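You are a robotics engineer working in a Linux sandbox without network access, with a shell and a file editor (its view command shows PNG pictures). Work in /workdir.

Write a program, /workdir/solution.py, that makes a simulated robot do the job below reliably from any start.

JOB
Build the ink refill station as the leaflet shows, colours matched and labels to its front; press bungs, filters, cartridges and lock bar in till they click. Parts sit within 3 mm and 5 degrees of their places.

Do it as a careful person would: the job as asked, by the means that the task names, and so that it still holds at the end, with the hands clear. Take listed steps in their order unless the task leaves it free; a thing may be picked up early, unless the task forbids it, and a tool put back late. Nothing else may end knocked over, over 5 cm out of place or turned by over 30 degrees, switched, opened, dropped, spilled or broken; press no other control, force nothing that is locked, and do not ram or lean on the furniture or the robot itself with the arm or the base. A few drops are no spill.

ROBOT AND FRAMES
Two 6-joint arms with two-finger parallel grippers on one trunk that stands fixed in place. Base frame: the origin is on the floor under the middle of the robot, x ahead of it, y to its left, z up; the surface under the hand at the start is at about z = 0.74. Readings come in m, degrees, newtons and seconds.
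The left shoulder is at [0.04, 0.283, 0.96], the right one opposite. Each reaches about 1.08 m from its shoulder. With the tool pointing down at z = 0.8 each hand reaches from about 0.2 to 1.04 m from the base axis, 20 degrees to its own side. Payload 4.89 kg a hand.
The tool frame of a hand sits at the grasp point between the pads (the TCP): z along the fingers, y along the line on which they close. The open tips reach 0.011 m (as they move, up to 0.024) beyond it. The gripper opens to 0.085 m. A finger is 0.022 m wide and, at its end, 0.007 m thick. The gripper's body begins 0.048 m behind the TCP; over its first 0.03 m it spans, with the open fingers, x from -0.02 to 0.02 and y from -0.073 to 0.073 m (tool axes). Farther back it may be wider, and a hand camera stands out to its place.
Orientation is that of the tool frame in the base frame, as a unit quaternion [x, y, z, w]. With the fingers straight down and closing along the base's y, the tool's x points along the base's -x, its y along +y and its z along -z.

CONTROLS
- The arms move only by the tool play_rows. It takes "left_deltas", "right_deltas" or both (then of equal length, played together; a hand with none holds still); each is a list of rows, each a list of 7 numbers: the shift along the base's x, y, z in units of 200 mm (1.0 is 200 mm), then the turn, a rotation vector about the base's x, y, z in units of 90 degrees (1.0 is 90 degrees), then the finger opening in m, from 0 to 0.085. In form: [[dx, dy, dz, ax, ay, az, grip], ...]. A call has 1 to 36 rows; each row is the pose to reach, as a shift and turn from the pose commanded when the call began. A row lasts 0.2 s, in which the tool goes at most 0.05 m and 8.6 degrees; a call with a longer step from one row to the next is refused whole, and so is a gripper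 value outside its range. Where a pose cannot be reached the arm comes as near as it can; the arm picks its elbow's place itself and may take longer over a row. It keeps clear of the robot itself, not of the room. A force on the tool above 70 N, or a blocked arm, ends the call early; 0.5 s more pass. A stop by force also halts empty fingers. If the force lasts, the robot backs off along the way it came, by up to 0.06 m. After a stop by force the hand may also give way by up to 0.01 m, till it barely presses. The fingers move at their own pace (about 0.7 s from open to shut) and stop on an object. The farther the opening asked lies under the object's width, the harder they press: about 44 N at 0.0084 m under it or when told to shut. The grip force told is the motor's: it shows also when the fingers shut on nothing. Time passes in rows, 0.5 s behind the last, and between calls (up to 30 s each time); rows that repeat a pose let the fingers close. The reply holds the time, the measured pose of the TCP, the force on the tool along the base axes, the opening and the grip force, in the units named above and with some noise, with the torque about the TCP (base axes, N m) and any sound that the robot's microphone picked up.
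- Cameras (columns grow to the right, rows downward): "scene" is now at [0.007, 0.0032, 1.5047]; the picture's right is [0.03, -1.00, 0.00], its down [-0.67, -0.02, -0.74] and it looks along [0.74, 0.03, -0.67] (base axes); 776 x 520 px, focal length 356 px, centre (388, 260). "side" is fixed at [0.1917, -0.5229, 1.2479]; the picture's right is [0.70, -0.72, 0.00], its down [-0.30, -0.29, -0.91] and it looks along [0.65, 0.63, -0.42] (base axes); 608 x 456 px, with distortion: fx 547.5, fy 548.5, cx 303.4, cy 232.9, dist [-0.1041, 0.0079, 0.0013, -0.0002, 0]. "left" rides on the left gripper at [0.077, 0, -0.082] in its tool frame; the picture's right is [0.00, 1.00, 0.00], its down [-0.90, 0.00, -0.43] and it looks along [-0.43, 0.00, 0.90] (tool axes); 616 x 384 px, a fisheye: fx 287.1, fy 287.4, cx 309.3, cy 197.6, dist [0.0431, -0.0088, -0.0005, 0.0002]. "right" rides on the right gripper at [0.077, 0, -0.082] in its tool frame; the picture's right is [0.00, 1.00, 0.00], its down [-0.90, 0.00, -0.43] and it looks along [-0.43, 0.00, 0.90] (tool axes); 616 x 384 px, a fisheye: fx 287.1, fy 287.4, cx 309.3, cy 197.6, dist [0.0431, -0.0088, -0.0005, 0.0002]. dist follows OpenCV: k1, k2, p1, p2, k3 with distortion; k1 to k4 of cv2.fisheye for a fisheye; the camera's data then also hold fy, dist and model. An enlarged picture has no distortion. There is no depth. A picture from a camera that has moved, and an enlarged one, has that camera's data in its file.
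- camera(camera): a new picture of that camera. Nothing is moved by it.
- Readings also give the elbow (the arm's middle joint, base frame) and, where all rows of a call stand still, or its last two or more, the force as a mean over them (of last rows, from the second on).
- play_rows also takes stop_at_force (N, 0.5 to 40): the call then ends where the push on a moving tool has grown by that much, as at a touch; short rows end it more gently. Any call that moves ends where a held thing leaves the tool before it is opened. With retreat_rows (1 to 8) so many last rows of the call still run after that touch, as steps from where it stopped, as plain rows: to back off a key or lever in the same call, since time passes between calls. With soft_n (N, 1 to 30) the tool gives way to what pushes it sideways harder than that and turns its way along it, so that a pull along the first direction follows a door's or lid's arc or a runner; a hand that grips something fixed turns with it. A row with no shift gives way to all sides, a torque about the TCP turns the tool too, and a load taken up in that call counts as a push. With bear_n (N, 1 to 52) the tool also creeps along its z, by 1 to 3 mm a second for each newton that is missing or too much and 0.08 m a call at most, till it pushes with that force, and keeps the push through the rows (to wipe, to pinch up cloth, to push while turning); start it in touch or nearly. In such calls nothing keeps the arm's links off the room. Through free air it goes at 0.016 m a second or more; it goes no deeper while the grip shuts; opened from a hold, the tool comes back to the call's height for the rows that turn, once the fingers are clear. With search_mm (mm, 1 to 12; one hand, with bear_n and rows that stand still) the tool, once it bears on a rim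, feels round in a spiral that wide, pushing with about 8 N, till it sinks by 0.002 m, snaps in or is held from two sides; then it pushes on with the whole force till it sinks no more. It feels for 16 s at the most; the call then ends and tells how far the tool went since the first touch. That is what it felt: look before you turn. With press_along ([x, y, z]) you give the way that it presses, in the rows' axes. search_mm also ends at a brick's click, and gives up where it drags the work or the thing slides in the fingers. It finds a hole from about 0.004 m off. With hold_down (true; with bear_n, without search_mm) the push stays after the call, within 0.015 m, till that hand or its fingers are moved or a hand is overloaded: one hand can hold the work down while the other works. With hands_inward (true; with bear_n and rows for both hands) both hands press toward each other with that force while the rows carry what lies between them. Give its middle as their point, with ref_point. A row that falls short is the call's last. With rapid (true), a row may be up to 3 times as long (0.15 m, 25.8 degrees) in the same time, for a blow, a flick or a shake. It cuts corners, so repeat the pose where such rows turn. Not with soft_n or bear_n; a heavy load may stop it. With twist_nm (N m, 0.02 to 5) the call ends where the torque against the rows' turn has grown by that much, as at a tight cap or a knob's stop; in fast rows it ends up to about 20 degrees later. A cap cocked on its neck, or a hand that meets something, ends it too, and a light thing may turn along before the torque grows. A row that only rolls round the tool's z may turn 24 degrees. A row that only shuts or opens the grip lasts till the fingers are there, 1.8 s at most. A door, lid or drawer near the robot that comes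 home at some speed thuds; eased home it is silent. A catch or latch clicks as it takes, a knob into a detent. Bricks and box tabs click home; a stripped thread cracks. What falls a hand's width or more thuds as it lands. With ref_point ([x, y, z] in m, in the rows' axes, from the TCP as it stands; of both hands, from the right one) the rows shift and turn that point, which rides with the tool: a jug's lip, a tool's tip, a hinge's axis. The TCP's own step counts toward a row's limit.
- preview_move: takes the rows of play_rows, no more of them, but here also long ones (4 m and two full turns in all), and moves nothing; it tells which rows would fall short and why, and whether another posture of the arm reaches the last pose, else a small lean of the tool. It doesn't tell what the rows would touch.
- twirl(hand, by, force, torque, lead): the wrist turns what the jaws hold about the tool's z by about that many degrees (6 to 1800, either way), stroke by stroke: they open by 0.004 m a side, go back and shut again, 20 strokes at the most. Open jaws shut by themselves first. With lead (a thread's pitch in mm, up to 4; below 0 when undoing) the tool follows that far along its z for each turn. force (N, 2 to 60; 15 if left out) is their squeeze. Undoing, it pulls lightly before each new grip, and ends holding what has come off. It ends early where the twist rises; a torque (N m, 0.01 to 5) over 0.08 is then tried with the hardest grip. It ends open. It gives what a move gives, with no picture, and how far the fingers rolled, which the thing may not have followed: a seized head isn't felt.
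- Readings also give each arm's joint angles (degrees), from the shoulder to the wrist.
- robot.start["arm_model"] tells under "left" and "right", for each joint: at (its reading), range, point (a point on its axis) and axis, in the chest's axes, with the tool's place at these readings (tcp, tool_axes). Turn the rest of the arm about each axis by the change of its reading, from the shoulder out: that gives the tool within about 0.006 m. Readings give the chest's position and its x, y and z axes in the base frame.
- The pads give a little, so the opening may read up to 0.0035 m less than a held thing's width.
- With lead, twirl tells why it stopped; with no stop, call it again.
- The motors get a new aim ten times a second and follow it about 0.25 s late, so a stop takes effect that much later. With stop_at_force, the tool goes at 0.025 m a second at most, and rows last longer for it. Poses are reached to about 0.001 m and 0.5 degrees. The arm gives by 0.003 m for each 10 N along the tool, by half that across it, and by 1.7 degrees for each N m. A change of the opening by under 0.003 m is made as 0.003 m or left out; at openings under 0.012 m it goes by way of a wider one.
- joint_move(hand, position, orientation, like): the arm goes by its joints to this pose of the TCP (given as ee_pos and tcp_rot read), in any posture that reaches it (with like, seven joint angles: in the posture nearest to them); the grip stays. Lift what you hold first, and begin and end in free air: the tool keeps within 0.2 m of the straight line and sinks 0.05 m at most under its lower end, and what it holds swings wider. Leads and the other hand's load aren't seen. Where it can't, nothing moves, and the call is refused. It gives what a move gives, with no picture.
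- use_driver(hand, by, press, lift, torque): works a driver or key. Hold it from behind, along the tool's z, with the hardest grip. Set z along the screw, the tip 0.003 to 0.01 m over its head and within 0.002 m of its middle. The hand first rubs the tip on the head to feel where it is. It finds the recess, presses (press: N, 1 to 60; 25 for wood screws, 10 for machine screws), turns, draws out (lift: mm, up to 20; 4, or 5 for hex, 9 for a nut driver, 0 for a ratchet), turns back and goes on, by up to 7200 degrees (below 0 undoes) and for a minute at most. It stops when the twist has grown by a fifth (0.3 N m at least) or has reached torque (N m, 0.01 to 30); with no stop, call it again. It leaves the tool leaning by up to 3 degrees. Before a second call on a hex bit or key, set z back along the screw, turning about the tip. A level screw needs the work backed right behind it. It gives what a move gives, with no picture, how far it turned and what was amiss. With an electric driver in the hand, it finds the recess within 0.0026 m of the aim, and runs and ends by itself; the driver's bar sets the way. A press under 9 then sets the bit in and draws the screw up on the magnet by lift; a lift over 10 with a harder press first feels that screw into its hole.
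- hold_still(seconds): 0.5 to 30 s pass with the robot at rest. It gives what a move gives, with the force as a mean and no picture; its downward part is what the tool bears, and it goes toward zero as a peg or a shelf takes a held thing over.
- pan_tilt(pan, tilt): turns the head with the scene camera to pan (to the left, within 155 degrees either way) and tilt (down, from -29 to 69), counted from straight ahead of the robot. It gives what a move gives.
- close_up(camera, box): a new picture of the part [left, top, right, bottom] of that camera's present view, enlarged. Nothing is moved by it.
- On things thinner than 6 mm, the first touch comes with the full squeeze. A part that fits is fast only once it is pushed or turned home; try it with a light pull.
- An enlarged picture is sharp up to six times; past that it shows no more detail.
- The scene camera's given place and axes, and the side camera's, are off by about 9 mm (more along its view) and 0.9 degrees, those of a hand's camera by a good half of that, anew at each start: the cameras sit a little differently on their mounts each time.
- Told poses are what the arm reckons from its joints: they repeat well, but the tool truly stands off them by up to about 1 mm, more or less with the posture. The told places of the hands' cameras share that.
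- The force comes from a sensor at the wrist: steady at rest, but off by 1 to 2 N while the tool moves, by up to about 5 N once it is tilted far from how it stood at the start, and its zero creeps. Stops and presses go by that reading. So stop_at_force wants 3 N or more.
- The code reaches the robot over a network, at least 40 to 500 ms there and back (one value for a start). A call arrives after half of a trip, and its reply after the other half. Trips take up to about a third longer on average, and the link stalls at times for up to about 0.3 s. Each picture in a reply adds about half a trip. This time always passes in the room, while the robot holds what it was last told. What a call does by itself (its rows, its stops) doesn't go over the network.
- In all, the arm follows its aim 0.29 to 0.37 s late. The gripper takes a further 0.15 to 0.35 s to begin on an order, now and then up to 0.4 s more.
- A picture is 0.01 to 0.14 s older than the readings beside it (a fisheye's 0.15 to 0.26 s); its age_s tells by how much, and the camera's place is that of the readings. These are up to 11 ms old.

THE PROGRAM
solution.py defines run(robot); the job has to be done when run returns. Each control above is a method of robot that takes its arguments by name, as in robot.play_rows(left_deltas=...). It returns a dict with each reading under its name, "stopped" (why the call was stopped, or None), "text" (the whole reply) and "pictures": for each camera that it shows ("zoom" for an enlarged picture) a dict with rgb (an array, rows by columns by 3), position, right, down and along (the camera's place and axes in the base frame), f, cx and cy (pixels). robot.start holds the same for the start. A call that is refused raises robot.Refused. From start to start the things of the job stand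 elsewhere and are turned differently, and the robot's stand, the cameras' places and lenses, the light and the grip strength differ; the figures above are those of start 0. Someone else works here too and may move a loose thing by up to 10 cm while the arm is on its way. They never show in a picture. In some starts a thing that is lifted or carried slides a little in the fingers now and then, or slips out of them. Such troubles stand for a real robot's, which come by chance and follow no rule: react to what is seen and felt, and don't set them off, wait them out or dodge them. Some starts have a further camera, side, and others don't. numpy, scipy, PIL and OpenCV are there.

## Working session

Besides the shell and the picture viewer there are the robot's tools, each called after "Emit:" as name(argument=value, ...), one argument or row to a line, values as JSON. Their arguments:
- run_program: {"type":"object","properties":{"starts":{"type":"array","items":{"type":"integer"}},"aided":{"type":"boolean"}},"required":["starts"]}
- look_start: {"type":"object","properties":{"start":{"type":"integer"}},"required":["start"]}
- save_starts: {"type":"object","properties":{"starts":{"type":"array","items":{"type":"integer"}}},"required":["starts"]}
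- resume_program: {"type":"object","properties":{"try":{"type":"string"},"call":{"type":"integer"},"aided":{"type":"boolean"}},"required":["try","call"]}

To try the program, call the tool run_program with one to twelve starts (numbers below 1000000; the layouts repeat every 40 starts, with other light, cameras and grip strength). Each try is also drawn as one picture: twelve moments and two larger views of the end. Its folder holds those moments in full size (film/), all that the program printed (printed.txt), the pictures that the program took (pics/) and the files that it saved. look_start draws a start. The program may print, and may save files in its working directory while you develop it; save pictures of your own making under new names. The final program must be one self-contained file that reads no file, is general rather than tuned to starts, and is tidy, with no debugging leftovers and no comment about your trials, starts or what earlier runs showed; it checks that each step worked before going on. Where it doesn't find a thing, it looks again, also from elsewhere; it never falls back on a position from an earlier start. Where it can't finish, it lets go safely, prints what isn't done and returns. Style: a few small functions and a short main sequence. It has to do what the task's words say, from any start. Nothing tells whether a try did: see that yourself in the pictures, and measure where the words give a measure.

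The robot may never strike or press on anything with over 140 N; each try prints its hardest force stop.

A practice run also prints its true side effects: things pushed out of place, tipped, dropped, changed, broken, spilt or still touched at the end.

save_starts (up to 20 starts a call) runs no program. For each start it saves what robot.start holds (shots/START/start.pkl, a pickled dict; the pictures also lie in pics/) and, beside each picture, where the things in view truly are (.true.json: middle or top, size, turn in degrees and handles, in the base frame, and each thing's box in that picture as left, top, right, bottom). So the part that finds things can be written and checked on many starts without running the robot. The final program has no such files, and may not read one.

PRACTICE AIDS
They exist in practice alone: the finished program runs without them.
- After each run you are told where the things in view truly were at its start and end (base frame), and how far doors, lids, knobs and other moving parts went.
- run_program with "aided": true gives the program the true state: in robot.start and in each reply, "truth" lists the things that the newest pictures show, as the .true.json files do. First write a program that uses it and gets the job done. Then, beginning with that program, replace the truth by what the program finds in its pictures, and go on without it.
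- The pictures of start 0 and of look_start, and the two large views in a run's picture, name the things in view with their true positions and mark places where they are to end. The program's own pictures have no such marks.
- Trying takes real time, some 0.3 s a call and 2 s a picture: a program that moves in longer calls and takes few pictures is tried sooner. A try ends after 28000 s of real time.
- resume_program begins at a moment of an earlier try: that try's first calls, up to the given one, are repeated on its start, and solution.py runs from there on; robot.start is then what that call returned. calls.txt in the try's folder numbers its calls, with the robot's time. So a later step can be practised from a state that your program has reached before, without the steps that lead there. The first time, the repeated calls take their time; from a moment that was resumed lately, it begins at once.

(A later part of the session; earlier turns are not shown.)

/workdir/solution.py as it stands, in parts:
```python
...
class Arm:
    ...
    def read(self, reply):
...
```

Emit:
run_program(
  starts=[144,145,146,147,148,149,150,151,152,153,154,155],
)

```text
start 144: the program ran to its end; ended at 1511 s after 477 calls; force stops 0; side effects: none; picture: runs/015_start144/film.png
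truly, at the start (base frame, m): refill station base middle [0.876, 0.06, 0.779], turned -74.0 degrees; black ink tank middle [0.758, 0.271, 0.779], turned -103.0 degrees; cyan ink tank middle [0.879, 0.226, 0.779], turned -84.0 degrees; magenta ink tank middle [0.721, 0.388, 0.779], turned -59.0 degrees; yellow ink tank middle [0.873, 0.312, 0.779], turned -112.0 degrees; clear dust hood middle [0.996, 0.316, 0.772], turned -98.0 degrees; black rubber bung middle [0.909, -0.162, 0.758], turned -87.0 degrees; white air filter middle [0.943, -0.124, 0.76], turned -87.0 degrees; black refill cartridge middle [0.748, -0.137, 0.761], turned -95.0 degrees; cyan rubber bung middle [0.912, -0.234, 0.758], turned -87.0 degrees; white air filter middle [0.945, -0.16, 0.76], turned -87.0 degrees; cyan refill cartridge middle [0.831, -0.14, 0.761], turned -85.0 degrees; magenta rubber bung middle [0.907, -0.126, 0.758], turned -87.0 degrees; white air filter middle [0.946, -0.196, 0.76], turned -87.0 degrees; magenta refill cartridge middle [0.846, -0.079, 0.761], turned -90.0 degrees; yellow rubber bung middle [0.91, -0.198, 0.758], turned -87.0 degrees
truly, at the end (base frame, m): refill station base middle [0.694, 0.055, 0.779], turned -90.0 degrees; black ink tank middle [0.734, 0.107, 0.793], turned -90.0 degrees; cyan ink tank middle [0.733, 0.073, 0.793], turned -89.0 degrees; magenta ink tank middle [0.734, 0.039, 0.793], turned -90.0 degrees; yellow ink tank middle [0.733, 0.005, 0.793], turned -90.0 degrees; clear dust hood middle [0.734, 0.055, 0.84], turned -90.0 degrees; black rubber bung middle [0.722, 0.107, 0.834], turned -90.0 degrees; white air filter middle [0.747, 0.005, 0.837], turned -170.0 degrees; black refill cartridge middle [0.649, 0.106, 0.775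], turned -89.0 degrees; cyan rubber bung middle [0.721, 0.073, 0.835], turned 154.0 degrees; white air filter middle [0.747, 0.073, 0.837], turned -90.0 degrees; cyan refill cartridge middle [0.65, 0.072, 0.775], turned -90.0 degrees; magenta rubber bung middle [0.722, 0.039, 0.834], turned -91.0 degrees; white air filter middle [0.748, 0.107, 0.837], turned -72.0 degrees; magenta refill cartridge middle [0.65, 0.038, 0.775], turned -90.0 degrees; yellow rubber bung middle [0.721, 0.005, 0.834], turned -90.0 degrees
cyan bung: it slipped out of the fingers; trying again
filter for yellow: it slipped out of the fingers; trying again
black cartridge: it slipped out of the fingers; trying again
The station is built.

start 145: the program ran to its end; ended at 783 s after 335 calls; force stops 0; side effects: none; picture: runs/015_start145/film.png
truly, at the start (base frame, m): refill station base middle [0.856, 0.046, 0.779], turned -99.0 degrees; black ink tank middle [0.747, 0.237, 0.779], turned -80.0 degrees; cyan ink tank middle [0.705, 0.118, 0.779], turned -102.0 degrees; magenta ink tank middle [0.787, 0.425, 0.779], turned -110.0 degrees; yellow ink tank middle [0.876, 0.242, 0.779], turned -69.0 degrees; clear dust hood middle [0.971, 0.303, 0.772], turned -101.0 degrees; black rubber bung middle [0.905, -0.171, 0.758], turned -90.0 degrees; white air filter middle [0.941, -0.135, 0.76], turned -90.0 degrees; black refill cartridge middle [0.778, -0.264, 0.761], turned -64.0 degrees; cyan rubber bung middle [0.905, -0.243, 0.758], turned -90.0 degrees; white air filter middle [0.941, -0.171, 0.76], turned -90.0 degrees; cyan refill cartridge middle [0.842, -0.143, 0.761], turned -60.0 degrees; magenta rubber bung middle [0.905, -0.135, 0.758], turned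 -90.0 degrees; white air filter middle [0.941, -0.207, 0.76], turned -90.0 degrees; magenta refill cartridge middle [0.685, 0.031, 0.761], turned -64.0 degrees; yellow rubber bung middle [0.905, -0.207, 0.758], turned -90.0 degrees
truly, at the end (base frame, m): refill station base middle [0.696, 0.055, 0.779], turned -90.0 degrees; black ink tank middle [0.737, 0.106, 0.793], turned -90.0 degrees; cyan ink tank middle [0.737, 0.072, 0.793], turned -90.0 degrees; magenta ink tank middle [0.737, 0.038, 0.793], turned -90.0 degrees; yellow ink tank middle [0.736, 0.004, 0.793], turned -90.0 degrees; clear dust hood middle [0.736, 0.055, 0.84], turned -90.0 degrees; black rubber bung middle [0.725, 0.106, 0.834], turned -91.0 degrees; white air filter middle [0.75, 0.004, 0.837], turned -86.0 degrees; black refill cartridge middle [0.652, 0.106, 0.775], turned -90.0 degrees; cyan rubber bung middle [0.725, 0.072, 0.834], turned -90.0 degrees; white air filter middle [0.751, 0.038, 0.837], turned -91.0 degrees; cyan refill cartridge middle [0.652, 0.072, 0.775], turned -90.0 degrees; magenta rubber bung middle [0.725, 0.038, 0.834], turned -91.0 degrees; white air filter middle [0.751, 0.106, 0.837], turned -76.0 degrees; magenta refill cartridge middle [0.652, 0.038, 0.775], turned -90.0 degrees; yellow rubber bung middle [0.724, 0.004, 0.834], turned -90.0 degrees
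The station is built.

start 146: the program ran to its end; ended at 1090 s after 394 calls; force stops 0; side effects: none; picture: runs/015_start146/film.png
truly, at the start (base frame, m): refill station base middle [0.897, 0.052, 0.779], turned -78.0 degrees; black ink tank middle [0.767, 0.303, 0.779], turned -75.0 degrees; cyan ink tank middle [0.849, 0.209, 0.779], turned -100.0 degrees; magenta ink tank middle [0.943, 0.451, 0.779], turned -116.0 degrees; yellow ink tank middle [0.86, 0.288, 0.779], turned -59.0 degrees; clear dust hood middle [0.956, 0.312, 0.772], turned -79.0 degrees; black rubber bung middle [0.902, -0.18, 0.758], turned -84.0 degrees; white air filter middle [0.935, -0.14, 0.76], turned -84.0 degrees; black refill cartridge middle [0.738, -0.15, 0.761], turned -70.0 degrees; cyan rubber bung middle [0.909, -0.251, 0.758], turned -84.0 degrees; white air filter middle [0.938, -0.176, 0.76], turned -84.0 degrees; cyan refill cartridge middle [0.724, -0.095, 0.761], turned -111.0 degrees; magenta rubber bung middle [0.899, -0.144, 0.758], turned -84.0 degrees; white air filter middle [0.942, -0.212, 0.76], turned -84.0 degrees; magenta refill cartridge middle [0.693, -0.009, 0.761], turned -60.0 degrees; yellow rubber bung middle [0.906, -0.215, 0.758], turned -84.0 degrees
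truly, at the end (base frame, m): refill station base middle [0.7, 0.056, 0.779], turned -90.0 degrees; black ink tank middle [0.739, 0.107, 0.793], turned -90.0 degrees; cyan ink tank middle [0.74, 0.073, 0.793], turned -90.0 degrees; magenta ink tank middle [0.74, 0.039, 0.793], turned -90.0 degrees; yellow ink tank middle [0.74, 0.005, 0.793], turned -90.0 degrees; clear dust hood middle [0.739, 0.056, 0.84], turned -90.0 degrees; black rubber bung middle [0.727, 0.107, 0.834], turned -91.0 degrees; white air filter middle [0.754, 0.005, 0.837], turned -94.0 degrees; black refill cartridge middle [0.655, 0.107, 0.775], turned -90.0 degrees; cyan rubber bung middle [0.728, 0.073, 0.834], turned -94.0 degrees; white air filter middle [0.754, 0.039, 0.837], turned -93.0 degrees; cyan refill cartridge middle [0.656, 0.073, 0.775], turned -90.0 degrees; magenta rubber bung middle [0.728, 0.039, 0.834], turned -92.0 degrees; white air filter middle [0.753, 0.108, 0.837], turned -78.0 degrees; magenta refill cartridge middle [0.656, 0.039, 0.775], turned -89.0 degrees; yellow rubber bung middle [0.728, 0.005, 0.835], turned -96.0 degrees
magenta tank: it slipped out of the fingers; trying again
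yellow tank: it slipped out of the fingers; trying again
The station is built.

start 147: the program ran to its end; ended at 824 s after 335 calls; force stops 0; side effects: none; picture: runs/015_start147/film.png
truly, at the start (base frame, m): refill station base middle [0.94, 0.08, 0.779], turned -94.0 degrees; black ink tank middle [0.731, 0.247, 0.779], turned -86.0 degrees; cyan ink tank middle [0.74, 0.131, 0.779], turned -114.0 degrees; magenta ink tank middle [0.906, 0.418, 0.779], turned -120.0 degrees; yellow ink tank middle [0.806, 0.26, 0.779], turned -84.0 degrees; clear dust hood middle [0.928, 0.282, 0.772], turned -96.0 degrees; black rubber bung middle [0.896, -0.159, 0.758], turned -103.0 degrees; white air filter middle [0.939, -0.131, 0.76], turned -103.0 degrees; black refill cartridge middle [0.777, -0.236, 0.761], turned -87.0 degrees; cyan rubber bung middle [0.88, -0.229, 0.758], turned -103.0 degrees; white air filter middle [0.931, -0.166, 0.76], turned -103.0 degrees; cyan refill cartridge middle [0.717, -0.111, 0.761], turned -59.0 degrees; magenta rubber bung middle [0.903, -0.123, 0.758], turned -103.0 degrees; white air filter middle [0.923, -0.201, 0.76], turned -103.0 degrees; magenta refill cartridge middle [0.76, -0.06, 0.761], turned -104.0 degrees; yellow rubber bung middle [0.888, -0.194, 0.758], turned -103.0 degrees
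truly, at the end (base frame, m): refill station base middle [0.7, 0.056, 0.779], turned -90.0 degrees; black ink tank middle [0.741, 0.107, 0.793], turned -90.0 degrees; cyan ink tank middle [0.741, 0.073, 0.793], turned -91.0 degrees; magenta ink tank middle [0.741, 0.039, 0.793], turned -90.0 degrees; yellow ink tank middle [0.74, 0.005, 0.793], turned -90.0 degrees; clear dust hood middle [0.74, 0.055, 0.84], turned -90.0 degrees; black rubber bung middle [0.729, 0.107, 0.834], turned -107.0 degrees; white air filter middle [0.754, 0.005, 0.837], turned -109.0 degrees; black refill cartridge middle [0.657, 0.107, 0.775], turned -90.0 degrees; cyan rubber bung middle [0.729, 0.073, 0.834], turned -108.0 degrees; white air filter middle [0.755, 0.039, 0.837], turned -124.0 degrees; cyan refill cartridge middle [0.656, 0.073, 0.775], turned -90.0 degrees; magenta rubber bung middle [0.729, 0.039, 0.834], turned -107.0 degrees; white air filter middle [0.755, 0.107, 0.837], turned -108.0 degrees; magenta refill cartridge middle [0.656, 0.039, 0.775], turned -90.0 degrees; yellow rubber bung middle [0.728, 0.005, 0.835], turned -106.0 degrees
The station is built.

start 148: the program ran to its end; ended at 785 s after 321 calls; force stops 0; side effects: none; picture: runs/015_start148/film.png
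truly, at the start (base frame, m): refill station base middle [0.874, 0.058, 0.779], turned -95.0 degrees; black ink tank middle [0.824, 0.328, 0.779], turned -91.0 degrees; cyan ink tank middle [0.873, 0.208, 0.779], turned -77.0 degrees; magenta ink tank middle [0.851, 0.381, 0.779], turned -88.0 degrees; yellow ink tank middle [0.811, 0.269, 0.779], turned -86.0 degrees; clear dust hood middle [0.976, 0.336, 0.772], turned -96.0 degrees; black rubber bung middle [0.89, -0.173, 0.758], turned -96.0 degrees; white air filter middle [0.929, -0.141, 0.76], turned -96.0 degrees; black refill cartridge middle [0.724, -0.254, 0.761], turned -86.0 degrees; cyan rubber bung middle [0.883, -0.244, 0.758], turned -96.0 degrees; white air filter middle [0.926, -0.176, 0.76], turned -96.0 degrees; cyan refill cartridge middle [0.823, -0.144, 0.761], turned -113.0 degrees; magenta rubber bung middle [0.894, -0.137, 0.758], turned -96.0 degrees; white air filter middle [0.922, -0.212, 0.76], turned -96.0 degrees; magenta refill cartridge middle [0.731, 0.009, 0.761], turned -65.0 degrees; yellow rubber bung middle [0.886, -0.209, 0.758], turned -96.0 degrees
truly, at the end (base frame, m): refill station base middle [0.696, 0.055, 0.779], turned -90.0 degrees; black ink tank middle [0.735, 0.106, 0.793], turned -90.0 degrees; cyan ink tank middle [0.736, 0.072, 0.793], turned -90.0 degrees; magenta ink tank middle [0.736, 0.037, 0.793], turned -90.0 degrees; yellow ink tank middle [0.736, 0.004, 0.793], turned -90.0 degrees; clear dust hood middle [0.735, 0.054, 0.84], turned -90.0 degrees; black rubber bung middle [0.723, 0.106, 0.835], turned -90.0 degrees; white air filter middle [0.75, 0.004, 0.837], turned -105.0 degrees; black refill cartridge middle [0.652, 0.106, 0.775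], turned -90.0 degrees; cyan rubber bung middle [0.724, 0.072, 0.834], turned -90.0 degrees; white air filter middle [0.75, 0.037, 0.837], turned -91.0 degrees; cyan refill cartridge middle [0.652, 0.072, 0.775], turned -90.0 degrees; magenta rubber bung middle [0.724, 0.037, 0.834], turned -106.0 degrees; white air filter middle [0.749, 0.106, 0.837], turned -75.0 degrees; magenta refill cartridge middle [0.651, 0.038, 0.775], turned -90.0 degrees; yellow rubber bung middle [0.724, 0.004, 0.834], turned -88.0 degrees
The station is built.

start 149: the program ran to its end; ended at 833 s after 335 calls; force stops 0; side effects: none; picture: runs/015_start149/film.png
truly, at the start (base frame, m): refill station base middle [0.916, 0.06, 0.779], turned -79.0 degrees; black ink tank middle [0.763, 0.331, 0.779], turned -84.0 degrees; cyan ink tank middle [0.755, 0.195, 0.779], turned -72.0 degrees; magenta ink tank middle [0.73, 0.267, 0.779], turned -86.0 degrees; yellow ink tank middle [0.859, 0.307, 0.779], turned -80.0 degrees; clear dust hood middle [0.978, 0.34, 0.772], turned -93.0 degrees; black rubber bung middle [0.903, -0.175, 0.758], turned -85.0 degrees; white air filter middle [0.936, -0.137, 0.76], turned -85.0 degrees; black refill cartridge middle [0.717, -0.238, 0.761], turned -54.0 degrees; cyan rubber bung middle [0.909, -0.247, 0.758], turned -85.0 degrees; white air filter middle [0.939, -0.173, 0.76], turned -85.0 degrees; cyan refill cartridge middle [0.716, -0.056, 0.761], turned -80.0 degrees; magenta rubber bung middle [0.9, -0.14, 0.758], turned -85.0 degrees; white air filter middle [0.942, -0.208, 0.76], turned -85.0 degrees; magenta refill cartridge middle [0.739, -0.006, 0.761], turned -66.0 degrees; yellow rubber bung middle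 [0.906, -0.211, 0.758], turned -85.0 degrees
truly, at the end (base frame, m): refill station base middle [0.697, 0.056, 0.779], turned -90.0 degrees; black ink tank middle [0.737, 0.107, 0.793], turned -90.0 degrees; cyan ink tank middle [0.737, 0.074, 0.793], turned -89.0 degrees; magenta ink tank middle [0.737, 0.039, 0.793], turned -89.0 degrees; yellow ink tank middle [0.738, 0.006, 0.793], turned -90.0 degrees; clear dust hood middle [0.737, 0.056, 0.84], turned -90.0 degrees; black rubber bung middle [0.725, 0.107, 0.834], turned -91.0 degrees; white air filter middle [0.752, 0.006, 0.837], turned -88.0 degrees; black refill cartridge middle [0.653, 0.107, 0.775], turned -90.0 degrees; cyan rubber bung middle [0.725, 0.073, 0.834], turned -90.0 degrees; white air filter middle [0.751, 0.074, 0.837], turned -90.0 degrees; cyan refill cartridge middle [0.653, 0.073, 0.775], turned -90.0 degrees; magenta rubber bung middle [0.725, 0.039, 0.835], turned -90.0 degrees; white air filter middle [0.751, 0.107, 0.837], turned -74.0 degrees; magenta refill cartridge middle [0.653, 0.039, 0.775], turned -90.0 degrees; yellow rubber bung middle [0.726, 0.005, 0.834], turned -90.0 degrees
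The station is built.

start 150: the program ran to its end; ended at 718 s after 316 calls; force stops 0; side effects: none; picture: runs/015_start150/film.png
truly, at the start (base frame, m): refill station base middle [0.902, 0.076, 0.779], turned -84.0 degrees; black ink tank middle [0.814, 0.347, 0.779], turned -86.0 degrees; cyan ink tank middle [0.751, 0.173, 0.779], turned -90.0 degrees; magenta ink tank middle [0.852, 0.446, 0.779], turned -86.0 degrees; yellow ink tank middle [0.802, 0.267, 0.779], turned -97.0 degrees; clear dust hood middle [0.936, 0.33, 0.772], turned -76.0 degrees; black rubber bung middle [0.884, -0.179, 0.758], turned -95.0 degrees; white air filter middle [0.923, -0.146, 0.76], turned -95.0 degrees; black refill cartridge middle [0.751, -0.206, 0.761], turned -56.0 degrees; cyan rubber bung middle [0.878, -0.251, 0.758], turned -95.0 degrees; white air filter middle [0.92, -0.182, 0.76], turned -95.0 degrees; cyan refill cartridge middle [0.728, -0.121, 0.761], turned -78.0 degrees; magenta rubber bung middle [0.887, -0.143, 0.758], turned -95.0 degrees; white air filter middle [0.917, -0.218, 0.76], turned -95.0 degrees; magenta refill cartridge middle [0.813, -0.127, 0.761], turned -104.0 degrees; yellow rubber bung middle [0.881, -0.215, 0.758], turned -95.0 degrees
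truly, at the end (base frame, m): refill station base middle [0.696, 0.057, 0.779], turned -90.0 degrees; black ink tank middle [0.736, 0.108, 0.793], turned -90.0 degrees; cyan ink tank middle [0.736, 0.074, 0.793], turned -90.0 degrees; magenta ink tank middle [0.737, 0.04, 0.793], turned -90.0 degrees; yellow ink tank middle [0.736, 0.006, 0.793], turned -90.0 degrees; clear dust hood middle [0.736, 0.056, 0.84], turned -90.0 degrees; black rubber bung middle [0.724, 0.108, 0.835], turned -92.0 degrees; white air filter middle [0.75, 0.006, 0.837], turned -106.0 degrees; black refill cartridge middle [0.652, 0.108, 0.775], turned -89.0 degrees; cyan rubber bung middle [0.724, 0.074, 0.834], turned -93.0 degrees; white air filter middle [0.75, 0.074, 0.837], turned -92.0 degrees; cyan refill cartridge middle [0.652, 0.074, 0.775], turned -89.0 degrees; magenta rubber bung middle [0.725, 0.04, 0.834], turned -92.0 degrees; white air filter middle [0.75, 0.108, 0.837], turned -77.0 degrees; magenta refill cartridge middle [0.652, 0.04, 0.775], turned -89.0 degrees; yellow rubber bung middle [0.724, 0.005, 0.834], turned -91.0 degrees
The station is built.

start 151: the program ran to its end; ended at 775 s after 335 calls; force stops 0; side effects: none; picture: runs/015_start151/film.png
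truly, at the start (base frame, m): refill station base middle [0.885, 0.052, 0.779], turned -104.0 degrees; black ink tank middle [0.752, 0.213, 0.779], turned -74.0 degrees; cyan ink tank middle [0.736, 0.129, 0.779], turned -115.0 degrees; magenta ink tank middle [0.726, 0.307, 0.779], turned -93.0 degrees; yellow ink tank middle [0.818, 0.318, 0.779], turned -80.0 degrees; clear dust hood middle [0.969, 0.302, 0.772], turned -87.0 degrees; black rubber bung middle [0.899, -0.149, 0.758], turned -91.0 degrees; white air filter middle [0.936, -0.114, 0.76], turned -91.0 degrees; black refill cartridge middle [0.775, -0.233, 0.761], turned -73.0 degrees; cyan rubber bung middle [0.898, -0.221, 0.758], turned -91.0 degrees; white air filter middle [0.935, -0.15, 0.76], turned -91.0 degrees; cyan refill cartridge middle [0.7, -0.084, 0.761], turned -121.0 degrees; magenta rubber bung middle [0.9, -0.113, 0.758], turned -91.0 degrees; white air filter middle [0.935, -0.186, 0.76], turned -91.0 degrees; magenta refill cartridge middle [0.822, -0.108, 0.761], turned -94.0 degrees; yellow rubber bung middle [0.899, -0.185, 0.758], turned -91.0 degrees
truly, at the end (base frame, m): refill station base middle [0.698, 0.056, 0.779], turned -90.0 degrees; black ink tank middle [0.738, 0.107, 0.793], turned -91.0 degrees; cyan ink tank middle [0.738, 0.072, 0.793], turned -90.0 degrees; magenta ink tank middle [0.738, 0.039, 0.793], turned -90.0 degrees; yellow ink tank middle [0.738, 0.005, 0.793], turned -90.0 degrees; clear dust hood middle [0.737, 0.055, 0.84], turned -91.0 degrees; black rubber bung middle [0.726, 0.107, 0.834], turned -91.0 degrees; white air filter middle [0.752, 0.005, 0.837], turned -91.0 degrees; black refill cartridge middle [0.654, 0.107, 0.775],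 turned -90.0 degrees; cyan rubber bung middle [0.726, 0.073, 0.834], turned -91.0 degrees; white air filter middle [0.752, 0.107, 0.837], turned -75.0 degrees; cyan refill cartridge middle [0.654, 0.073, 0.775], turned -90.0 degrees; magenta rubber bung middle [0.726, 0.039, 0.834], turned -90.0 degrees; white air filter middle [0.752, 0.072, 0.837], turned -87.0 degrees; magenta refill cartridge middle [0.654, 0.039, 0.775], turned -90.0 degrees; yellow rubber bung middle [0.726, 0.005, 0.834], turned -91.0 degrees
The station is built.

start 152: the program ran to its end; ended at 823 s after 331 calls; force stops 0; side effects: none; picture: runs/015_start152/film.png
truly, at the start (base frame, m): refill station base middle [0.881, 0.046, 0.779], turned -96.0 degrees; black ink tank middle [0.765, 0.273, 0.779], turned -95.0 degrees; cyan ink tank middle [0.761, 0.195, 0.779], turned -73.0 degrees; magenta ink tank middle [0.801, 0.367, 0.779], turned -83.0 degrees; yellow ink tank middle [0.854, 0.312, 0.779], turned -95.0 degrees; clear dust hood middle [0.963, 0.262, 0.772], turned -105.0 degrees; black rubber bung middle [0.895, -0.164, 0.758], turned -90.0 degrees; white air filter middle [0.931, -0.128, 0.76], turned -90.0 degrees; black refill cartridge middle [0.81, -0.285, 0.761], turned -71.0 degrees; cyan rubber bung middle [0.894, -0.236, 0.758], turned -90.0 degrees; white air filter middle [0.931, -0.164, 0.76], turned -90.0 degrees; cyan refill cartridge middle [0.759, -0.137, 0.761], turned -92.0 degrees; magenta rubber bung middle [0.895, -0.128, 0.758], turned -90.0 degrees; white air filter middle [0.931, -0.2, 0.76], turned -90.0 degrees; magenta refill cartridge middle [0.747, -0.044, 0.761], turned -69.0 degrees; yellow rubber bung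 middle [0.895, -0.2, 0.758], turned -90.0 degrees
truly, at the end (base frame, m): refill station base middle [0.699, 0.057, 0.779], turned -90.0 degrees; black ink tank middle [0.74, 0.108, 0.793], turned -90.0 degrees; cyan ink tank middle [0.74, 0.074, 0.793], turned -90.0 degrees; magenta ink tank middle [0.739, 0.04, 0.793], turned -90.0 degrees; yellow ink tank middle [0.74, 0.006, 0.793], turned -90.0 degrees; clear dust hood middle [0.739, 0.057, 0.84], turned -90.0 degrees; black rubber bung middle [0.728, 0.108, 0.834], turned -91.0 degrees; white air filter middle [0.754, 0.006, 0.837], turned -87.0 degrees; black refill cartridge middle [0.655, 0.108, 0.775], turned -90.0 degrees; cyan rubber bung middle [0.728, 0.074, 0.834], turned -87.0 degrees; white air filter middle [0.754, 0.108, 0.837], turned -72.0 degrees; cyan refill cartridge middle [0.655, 0.074, 0.775], turned -89.0 degrees; magenta rubber bung middle [0.727, 0.04, 0.834], turned -91.0 degrees; white air filter middle [0.753, 0.04, 0.837], turned -86.0 degrees; magenta refill cartridge middle [0.655, 0.04, 0.775], turned -90.0 degrees; yellow rubber bung middle [0.728, 0.006, 0.834], turned -88.0 degrees
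The station is built.

start 153: the program ran to its end; ended at 742 s after 315 calls; force stops 0; side effects: none; picture: runs/015_start153/film.png
truly, at the start (base frame, m): refill station base middle [0.853, 0.05, 0.779], turned -107.0 degrees; black ink tank middle [0.756, 0.328, 0.779], turned -68.0 degrees; cyan ink tank middle [0.765, 0.223, 0.779], turned -126.0 degrees; magenta ink tank middle [0.834, 0.419, 0.779], turned -86.0 degrees; yellow ink tank middle [0.854, 0.29, 0.779], turned -82.0 degrees; clear dust hood middle [1.024, 0.297, 0.772], turned -97.0 degrees; black rubber bung middle [0.903, -0.175, 0.758], turned -94.0 degrees; white air filter middle [0.941, -0.141, 0.76], turned -94.0 degrees; black refill cartridge middle [0.84, -0.257, 0.761], turned -77.0 degrees; cyan rubber bung middle [0.898, -0.247, 0.758], turned -94.0 degrees; white air filter middle [0.939, -0.177, 0.76], turned -94.0 degrees; cyan refill cartridge middle [0.75, -0.103, 0.761], turned -91.0 degrees; magenta rubber bung middle [0.905, -0.139, 0.758], turned -94.0 degrees; white air filter middle [0.937, -0.213, 0.76], turned -94.0 degrees; magenta refill cartridge middle [0.814, -0.093, 0.761], turned -94.0 degrees; yellow rubber bung middle [0.901, -0.211, 0.758], turned -94.0 degrees
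truly, at the end (base frame, m): refill station base middle [0.699, 0.056, 0.779], turned -90.0 degrees; black ink tank middle [0.74, 0.107, 0.793], turned -90.0 degrees; cyan ink tank middle [0.74, 0.073, 0.793], turned -90.0 degrees; magenta ink tank middle [0.739, 0.039, 0.793], turned -90.0 degrees; yellow ink tank middle [0.739, 0.005, 0.793], turned -90.0 degrees; clear dust hood middle [0.739, 0.056, 0.84], turned -90.0 degrees; black rubber bung middle [0.728, 0.107, 0.834], turned -106.0 degrees; white air filter middle [0.753, 0.005, 0.837], turned -106.0 degrees; black refill cartridge middle [0.656, 0.108, 0.775], turned -91.0 degrees; cyan rubber bung middle [0.728, 0.073, 0.834], turned -90.0 degrees; white air filter middle [0.753, 0.039, 0.837], turned -120.0 degrees; cyan refill cartridge middle [0.655, 0.074, 0.775], turned -90.0 degrees; magenta rubber bung middle [0.727, 0.039, 0.834], turned -105.0 degrees; white air filter middle [0.754, 0.073, 0.837], turned -91.0 degrees; magenta refill cartridge middle [0.655, 0.04, 0.775], turned -90.0 degrees; yellow rubber bung middle [0.727, 0.005, 0.835], turned -86.0 degrees
The station is built.

start 154: the program ran to its end; ended at 897 s after 350 calls; force stops 0; side effects: none; picture: runs/015_start154/film.png
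truly, at the start (base frame, m): refill station base middle [0.876, 0.041, 0.779], turned -92.0 degrees; black ink tank middle [0.87, 0.334, 0.779], turned -114.0 degrees; cyan ink tank middle [0.748, 0.198, 0.779], turned -114.0 degrees; magenta ink tank middle [0.77, 0.295, 0.779], turned -110.0 degrees; yellow ink tank middle [0.866, 0.216, 0.779], turned -75.0 degrees; clear dust hood middle [0.973, 0.329, 0.772], turned -95.0 degrees; black rubber bung middle [0.903, -0.162, 0.758], turned -95.0 degrees; white air filter middle [0.942, -0.13, 0.76], turned -95.0 degrees; black refill cartridge middle [0.776, -0.278, 0.761], turned -59.0 degrees; cyan rubber bung middle [0.897, -0.234, 0.758], turned -95.0 degrees; white air filter middle [0.939, -0.166, 0.76], turned -95.0 degrees; cyan refill cartridge middle [0.735, -0.145, 0.761], turned -110.0 degrees; magenta rubber bung middle [0.906, -0.127, 0.758], turned -95.0 degrees; white air filter middle [0.936, -0.201, 0.76], turned -95.0 degrees; magenta refill cartridge middle [0.838, -0.083, 0.761], turned -87.0 degrees; yellow rubber bung middle [0.9, -0.198, 0.758], turned -95.0 degrees
truly, at the end (base frame, m): refill station base middle [0.692, 0.056, 0.779], turned -90.0 degrees; black ink tank middle [0.733, 0.107, 0.793], turned -90.0 degrees; cyan ink tank middle [0.733, 0.073, 0.793], turned -90.0 degrees; magenta ink tank middle [0.733, 0.039, 0.793], turned -90.0 degrees; yellow ink tank middle [0.732, 0.005, 0.793], turned -90.0 degrees; clear dust hood middle [0.732, 0.056, 0.84], turned -90.0 degrees; black rubber bung middle [0.721, 0.107, 0.834], turned -105.0 degrees; white air filter middle [0.746, 0.005, 0.837], turned -106.0 degrees; black refill cartridge middle [0.649, 0.107, 0.775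], turned -90.0 degrees; cyan rubber bung middle [0.721, 0.073, 0.834], turned -90.0 degrees; white air filter middle [0.747, 0.073, 0.837], turned -91.0 degrees; cyan refill cartridge middle [0.648, 0.073, 0.775], turned -90.0 degrees; magenta rubber bung middle [0.721, 0.039, 0.834], turned -106.0 degrees; white air filter middle [0.747, 0.107, 0.837], turned -76.0 degrees; magenta refill cartridge middle [0.648, 0.039, 0.775], turned -90.0 degrees; yellow rubber bung middle [0.72, 0.005, 0.834], turned -88.0 degrees
magenta tank: it slipped out of the fingers; trying again
hood: it slipped out of the fingers; trying again
The station is built.

start 155: the program ran to its end; ended at 814 s after 334 calls; force stops 0; side effects: none; picture: runs/015_start155/film.png
truly, at the start (base frame, m): refill station base middle [0.877, 0.065, 0.779], turned -85.0 degrees; black ink tank middle [0.763, 0.239, 0.779], turned -115.0 degrees; cyan ink tank middle [0.732, 0.112, 0.779], turned -77.0 degrees; magenta ink tank middle [0.708, 0.312, 0.779], turned -101.0 degrees; yellow ink tank middle [0.856, 0.266, 0.779], turned -88.0 degrees; clear dust hood middle [0.98, 0.275, 0.772], turned -85.0 degrees; black rubber bung middle [0.886, -0.191, 0.758], turned -76.0 degrees; white air filter middle [0.912, -0.147, 0.76], turned -76.0 degrees; black refill cartridge middle [0.783, -0.271, 0.761], turned -89.0 degrees; cyan rubber bung middle [0.904, -0.26, 0.758], turned -76.0 degrees; white air filter middle [0.921, -0.182, 0.76], turned -76.0 degrees; cyan refill cartridge middle [0.809, -0.142, 0.761], turned -70.0 degrees; magenta rubber bung middle [0.877, -0.156, 0.758], turned -76.0 degrees; white air filter middle [0.93, -0.216, 0.76], turned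 -76.0 degrees; magenta refill cartridge middle [0.706, -0.029, 0.761], turned -67.0 degrees; yellow rubber bung middle [0.895, -0.225, 0.758], turned -76.0 degrees
truly, at the end (base frame, m): refill station base middle [0.697, 0.057, 0.779], turned -90.0 degrees; black ink tank middle [0.738, 0.108, 0.793], turned -90.0 degrees; cyan ink tank middle [0.737, 0.074, 0.793], turned -90.0 degrees; magenta ink tank middle [0.738, 0.041, 0.793], turned -90.0 degrees; yellow ink tank middle [0.738, 0.007, 0.793], turned -90.0 degrees; clear dust hood middle [0.737, 0.057, 0.84], turned -90.0 degrees; black rubber bung middle [0.726, 0.108, 0.834], turned -76.0 degrees; white air filter middle [0.752, 0.007, 0.837], turned -75.0 degrees; black refill cartridge middle [0.653, 0.108, 0.775], turned -90.0 degrees; cyan rubber bung middle [0.725, 0.074, 0.834], turned -75.0 degrees; white air filter middle [0.752, 0.041, 0.837], turned -90.0 degrees; cyan refill cartridge middle [0.653, 0.074, 0.775], turned -90.0 degrees; magenta rubber bung middle [0.726, 0.041, 0.834], turned -75.0 degrees; white air filter middle [0.752, 0.108, 0.837], turned -75.0 degrees; magenta refill cartridge middle [0.653, 0.04, 0.775], turned -90.0 degrees; yellow rubber bung middle [0.726, 0.006, 0.834], turned -75.0 degrees
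The station is built.
```

```bash
cd /workdir; for d in runs/015_*; do echo -n "$(grep -c snap $d/log.txt)/$(grep -c PRESS $d/log.txt)/$(grep -c search_mm $d/log.txt) "; done; echo; cat src/[a-z]_*.py > solution.py; python3 -c "import solution"; python3 -m pyflakes solution.py 2>&1 | head; awk 'length>120' solution.py | wc -l; wc -l solution.py; grep -n "open(\|pickle\|truth\|print(\|import \|#" solution.py; python3 - <<'EOF'
import ast,re
s=open('/workdir/solution.py').read();t=ast.parse(s)
for n in ast.walk(t):
    if isinstance(n,(ast.FunctionDef,ast.ClassDef)) and len(re.findall(r'\b%s\b'%n.name,s))<2: print('unused',n.name)
print(sorted([(n.end_lineno-n.lineno+1,n.name) for n in ast.walk(t) if isinstance(n,ast.FunctionDef)])[-5:])
EOF
```

```text
13/0/0 13/0/0 13/0/0 13/0/0 13/0/0 13/0/0 13/0/0 13/0/0 13/0/0 13/0/0 13/0/0 13/0/0 
python3.13: No module named pyflakes
0
1104 solution.py
7:import functools
8:import itertools
9:from types import SimpleNamespace
11:import cv2
12:import numpy as np
13:from numpy.linalg import inv, norm
14:from scipy.spatial.transform import Rotation
28:# ---------------------------------------------------------------- geometry
158:# ---------------------------------------------------------------- the kit and the hand
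160:# Colour relative to the table's; lowest and highest hue, saturation and value that pass for it.
178:PALE, COOL = list(TONES).index('pale'), np.array([-5, 0, 5])  # A filter is only a little bluer than the table.
291:    # A grip: a frame between two faces, their distance along its y, their size, and how far the pads overlap them.
312:# ---------------------------------------------------------------- seeing
562:# ---------------------------------------------------------------- moving
565:STIFFNESS = 2.1  # N for each mm that the arm gives.
707:# ---------------------------------------------------------------- finding things
886:# ---------------------------------------------------------------- handling things
1039:                print(f'{thing.name}: {setback}; trying again')
1098:        print('The station is built.')
1100:        print(f'Stopped: {reason}. Not in place:', ', '.join(part.name for part in parts if not part.home))
1104:        print(f'The hand may not be clear: {reason}.')
unused run
[(22, 'kit'), (22, 'search'), (24, 'blobs'), (26, 'outline'), (37, 'fit')]
```

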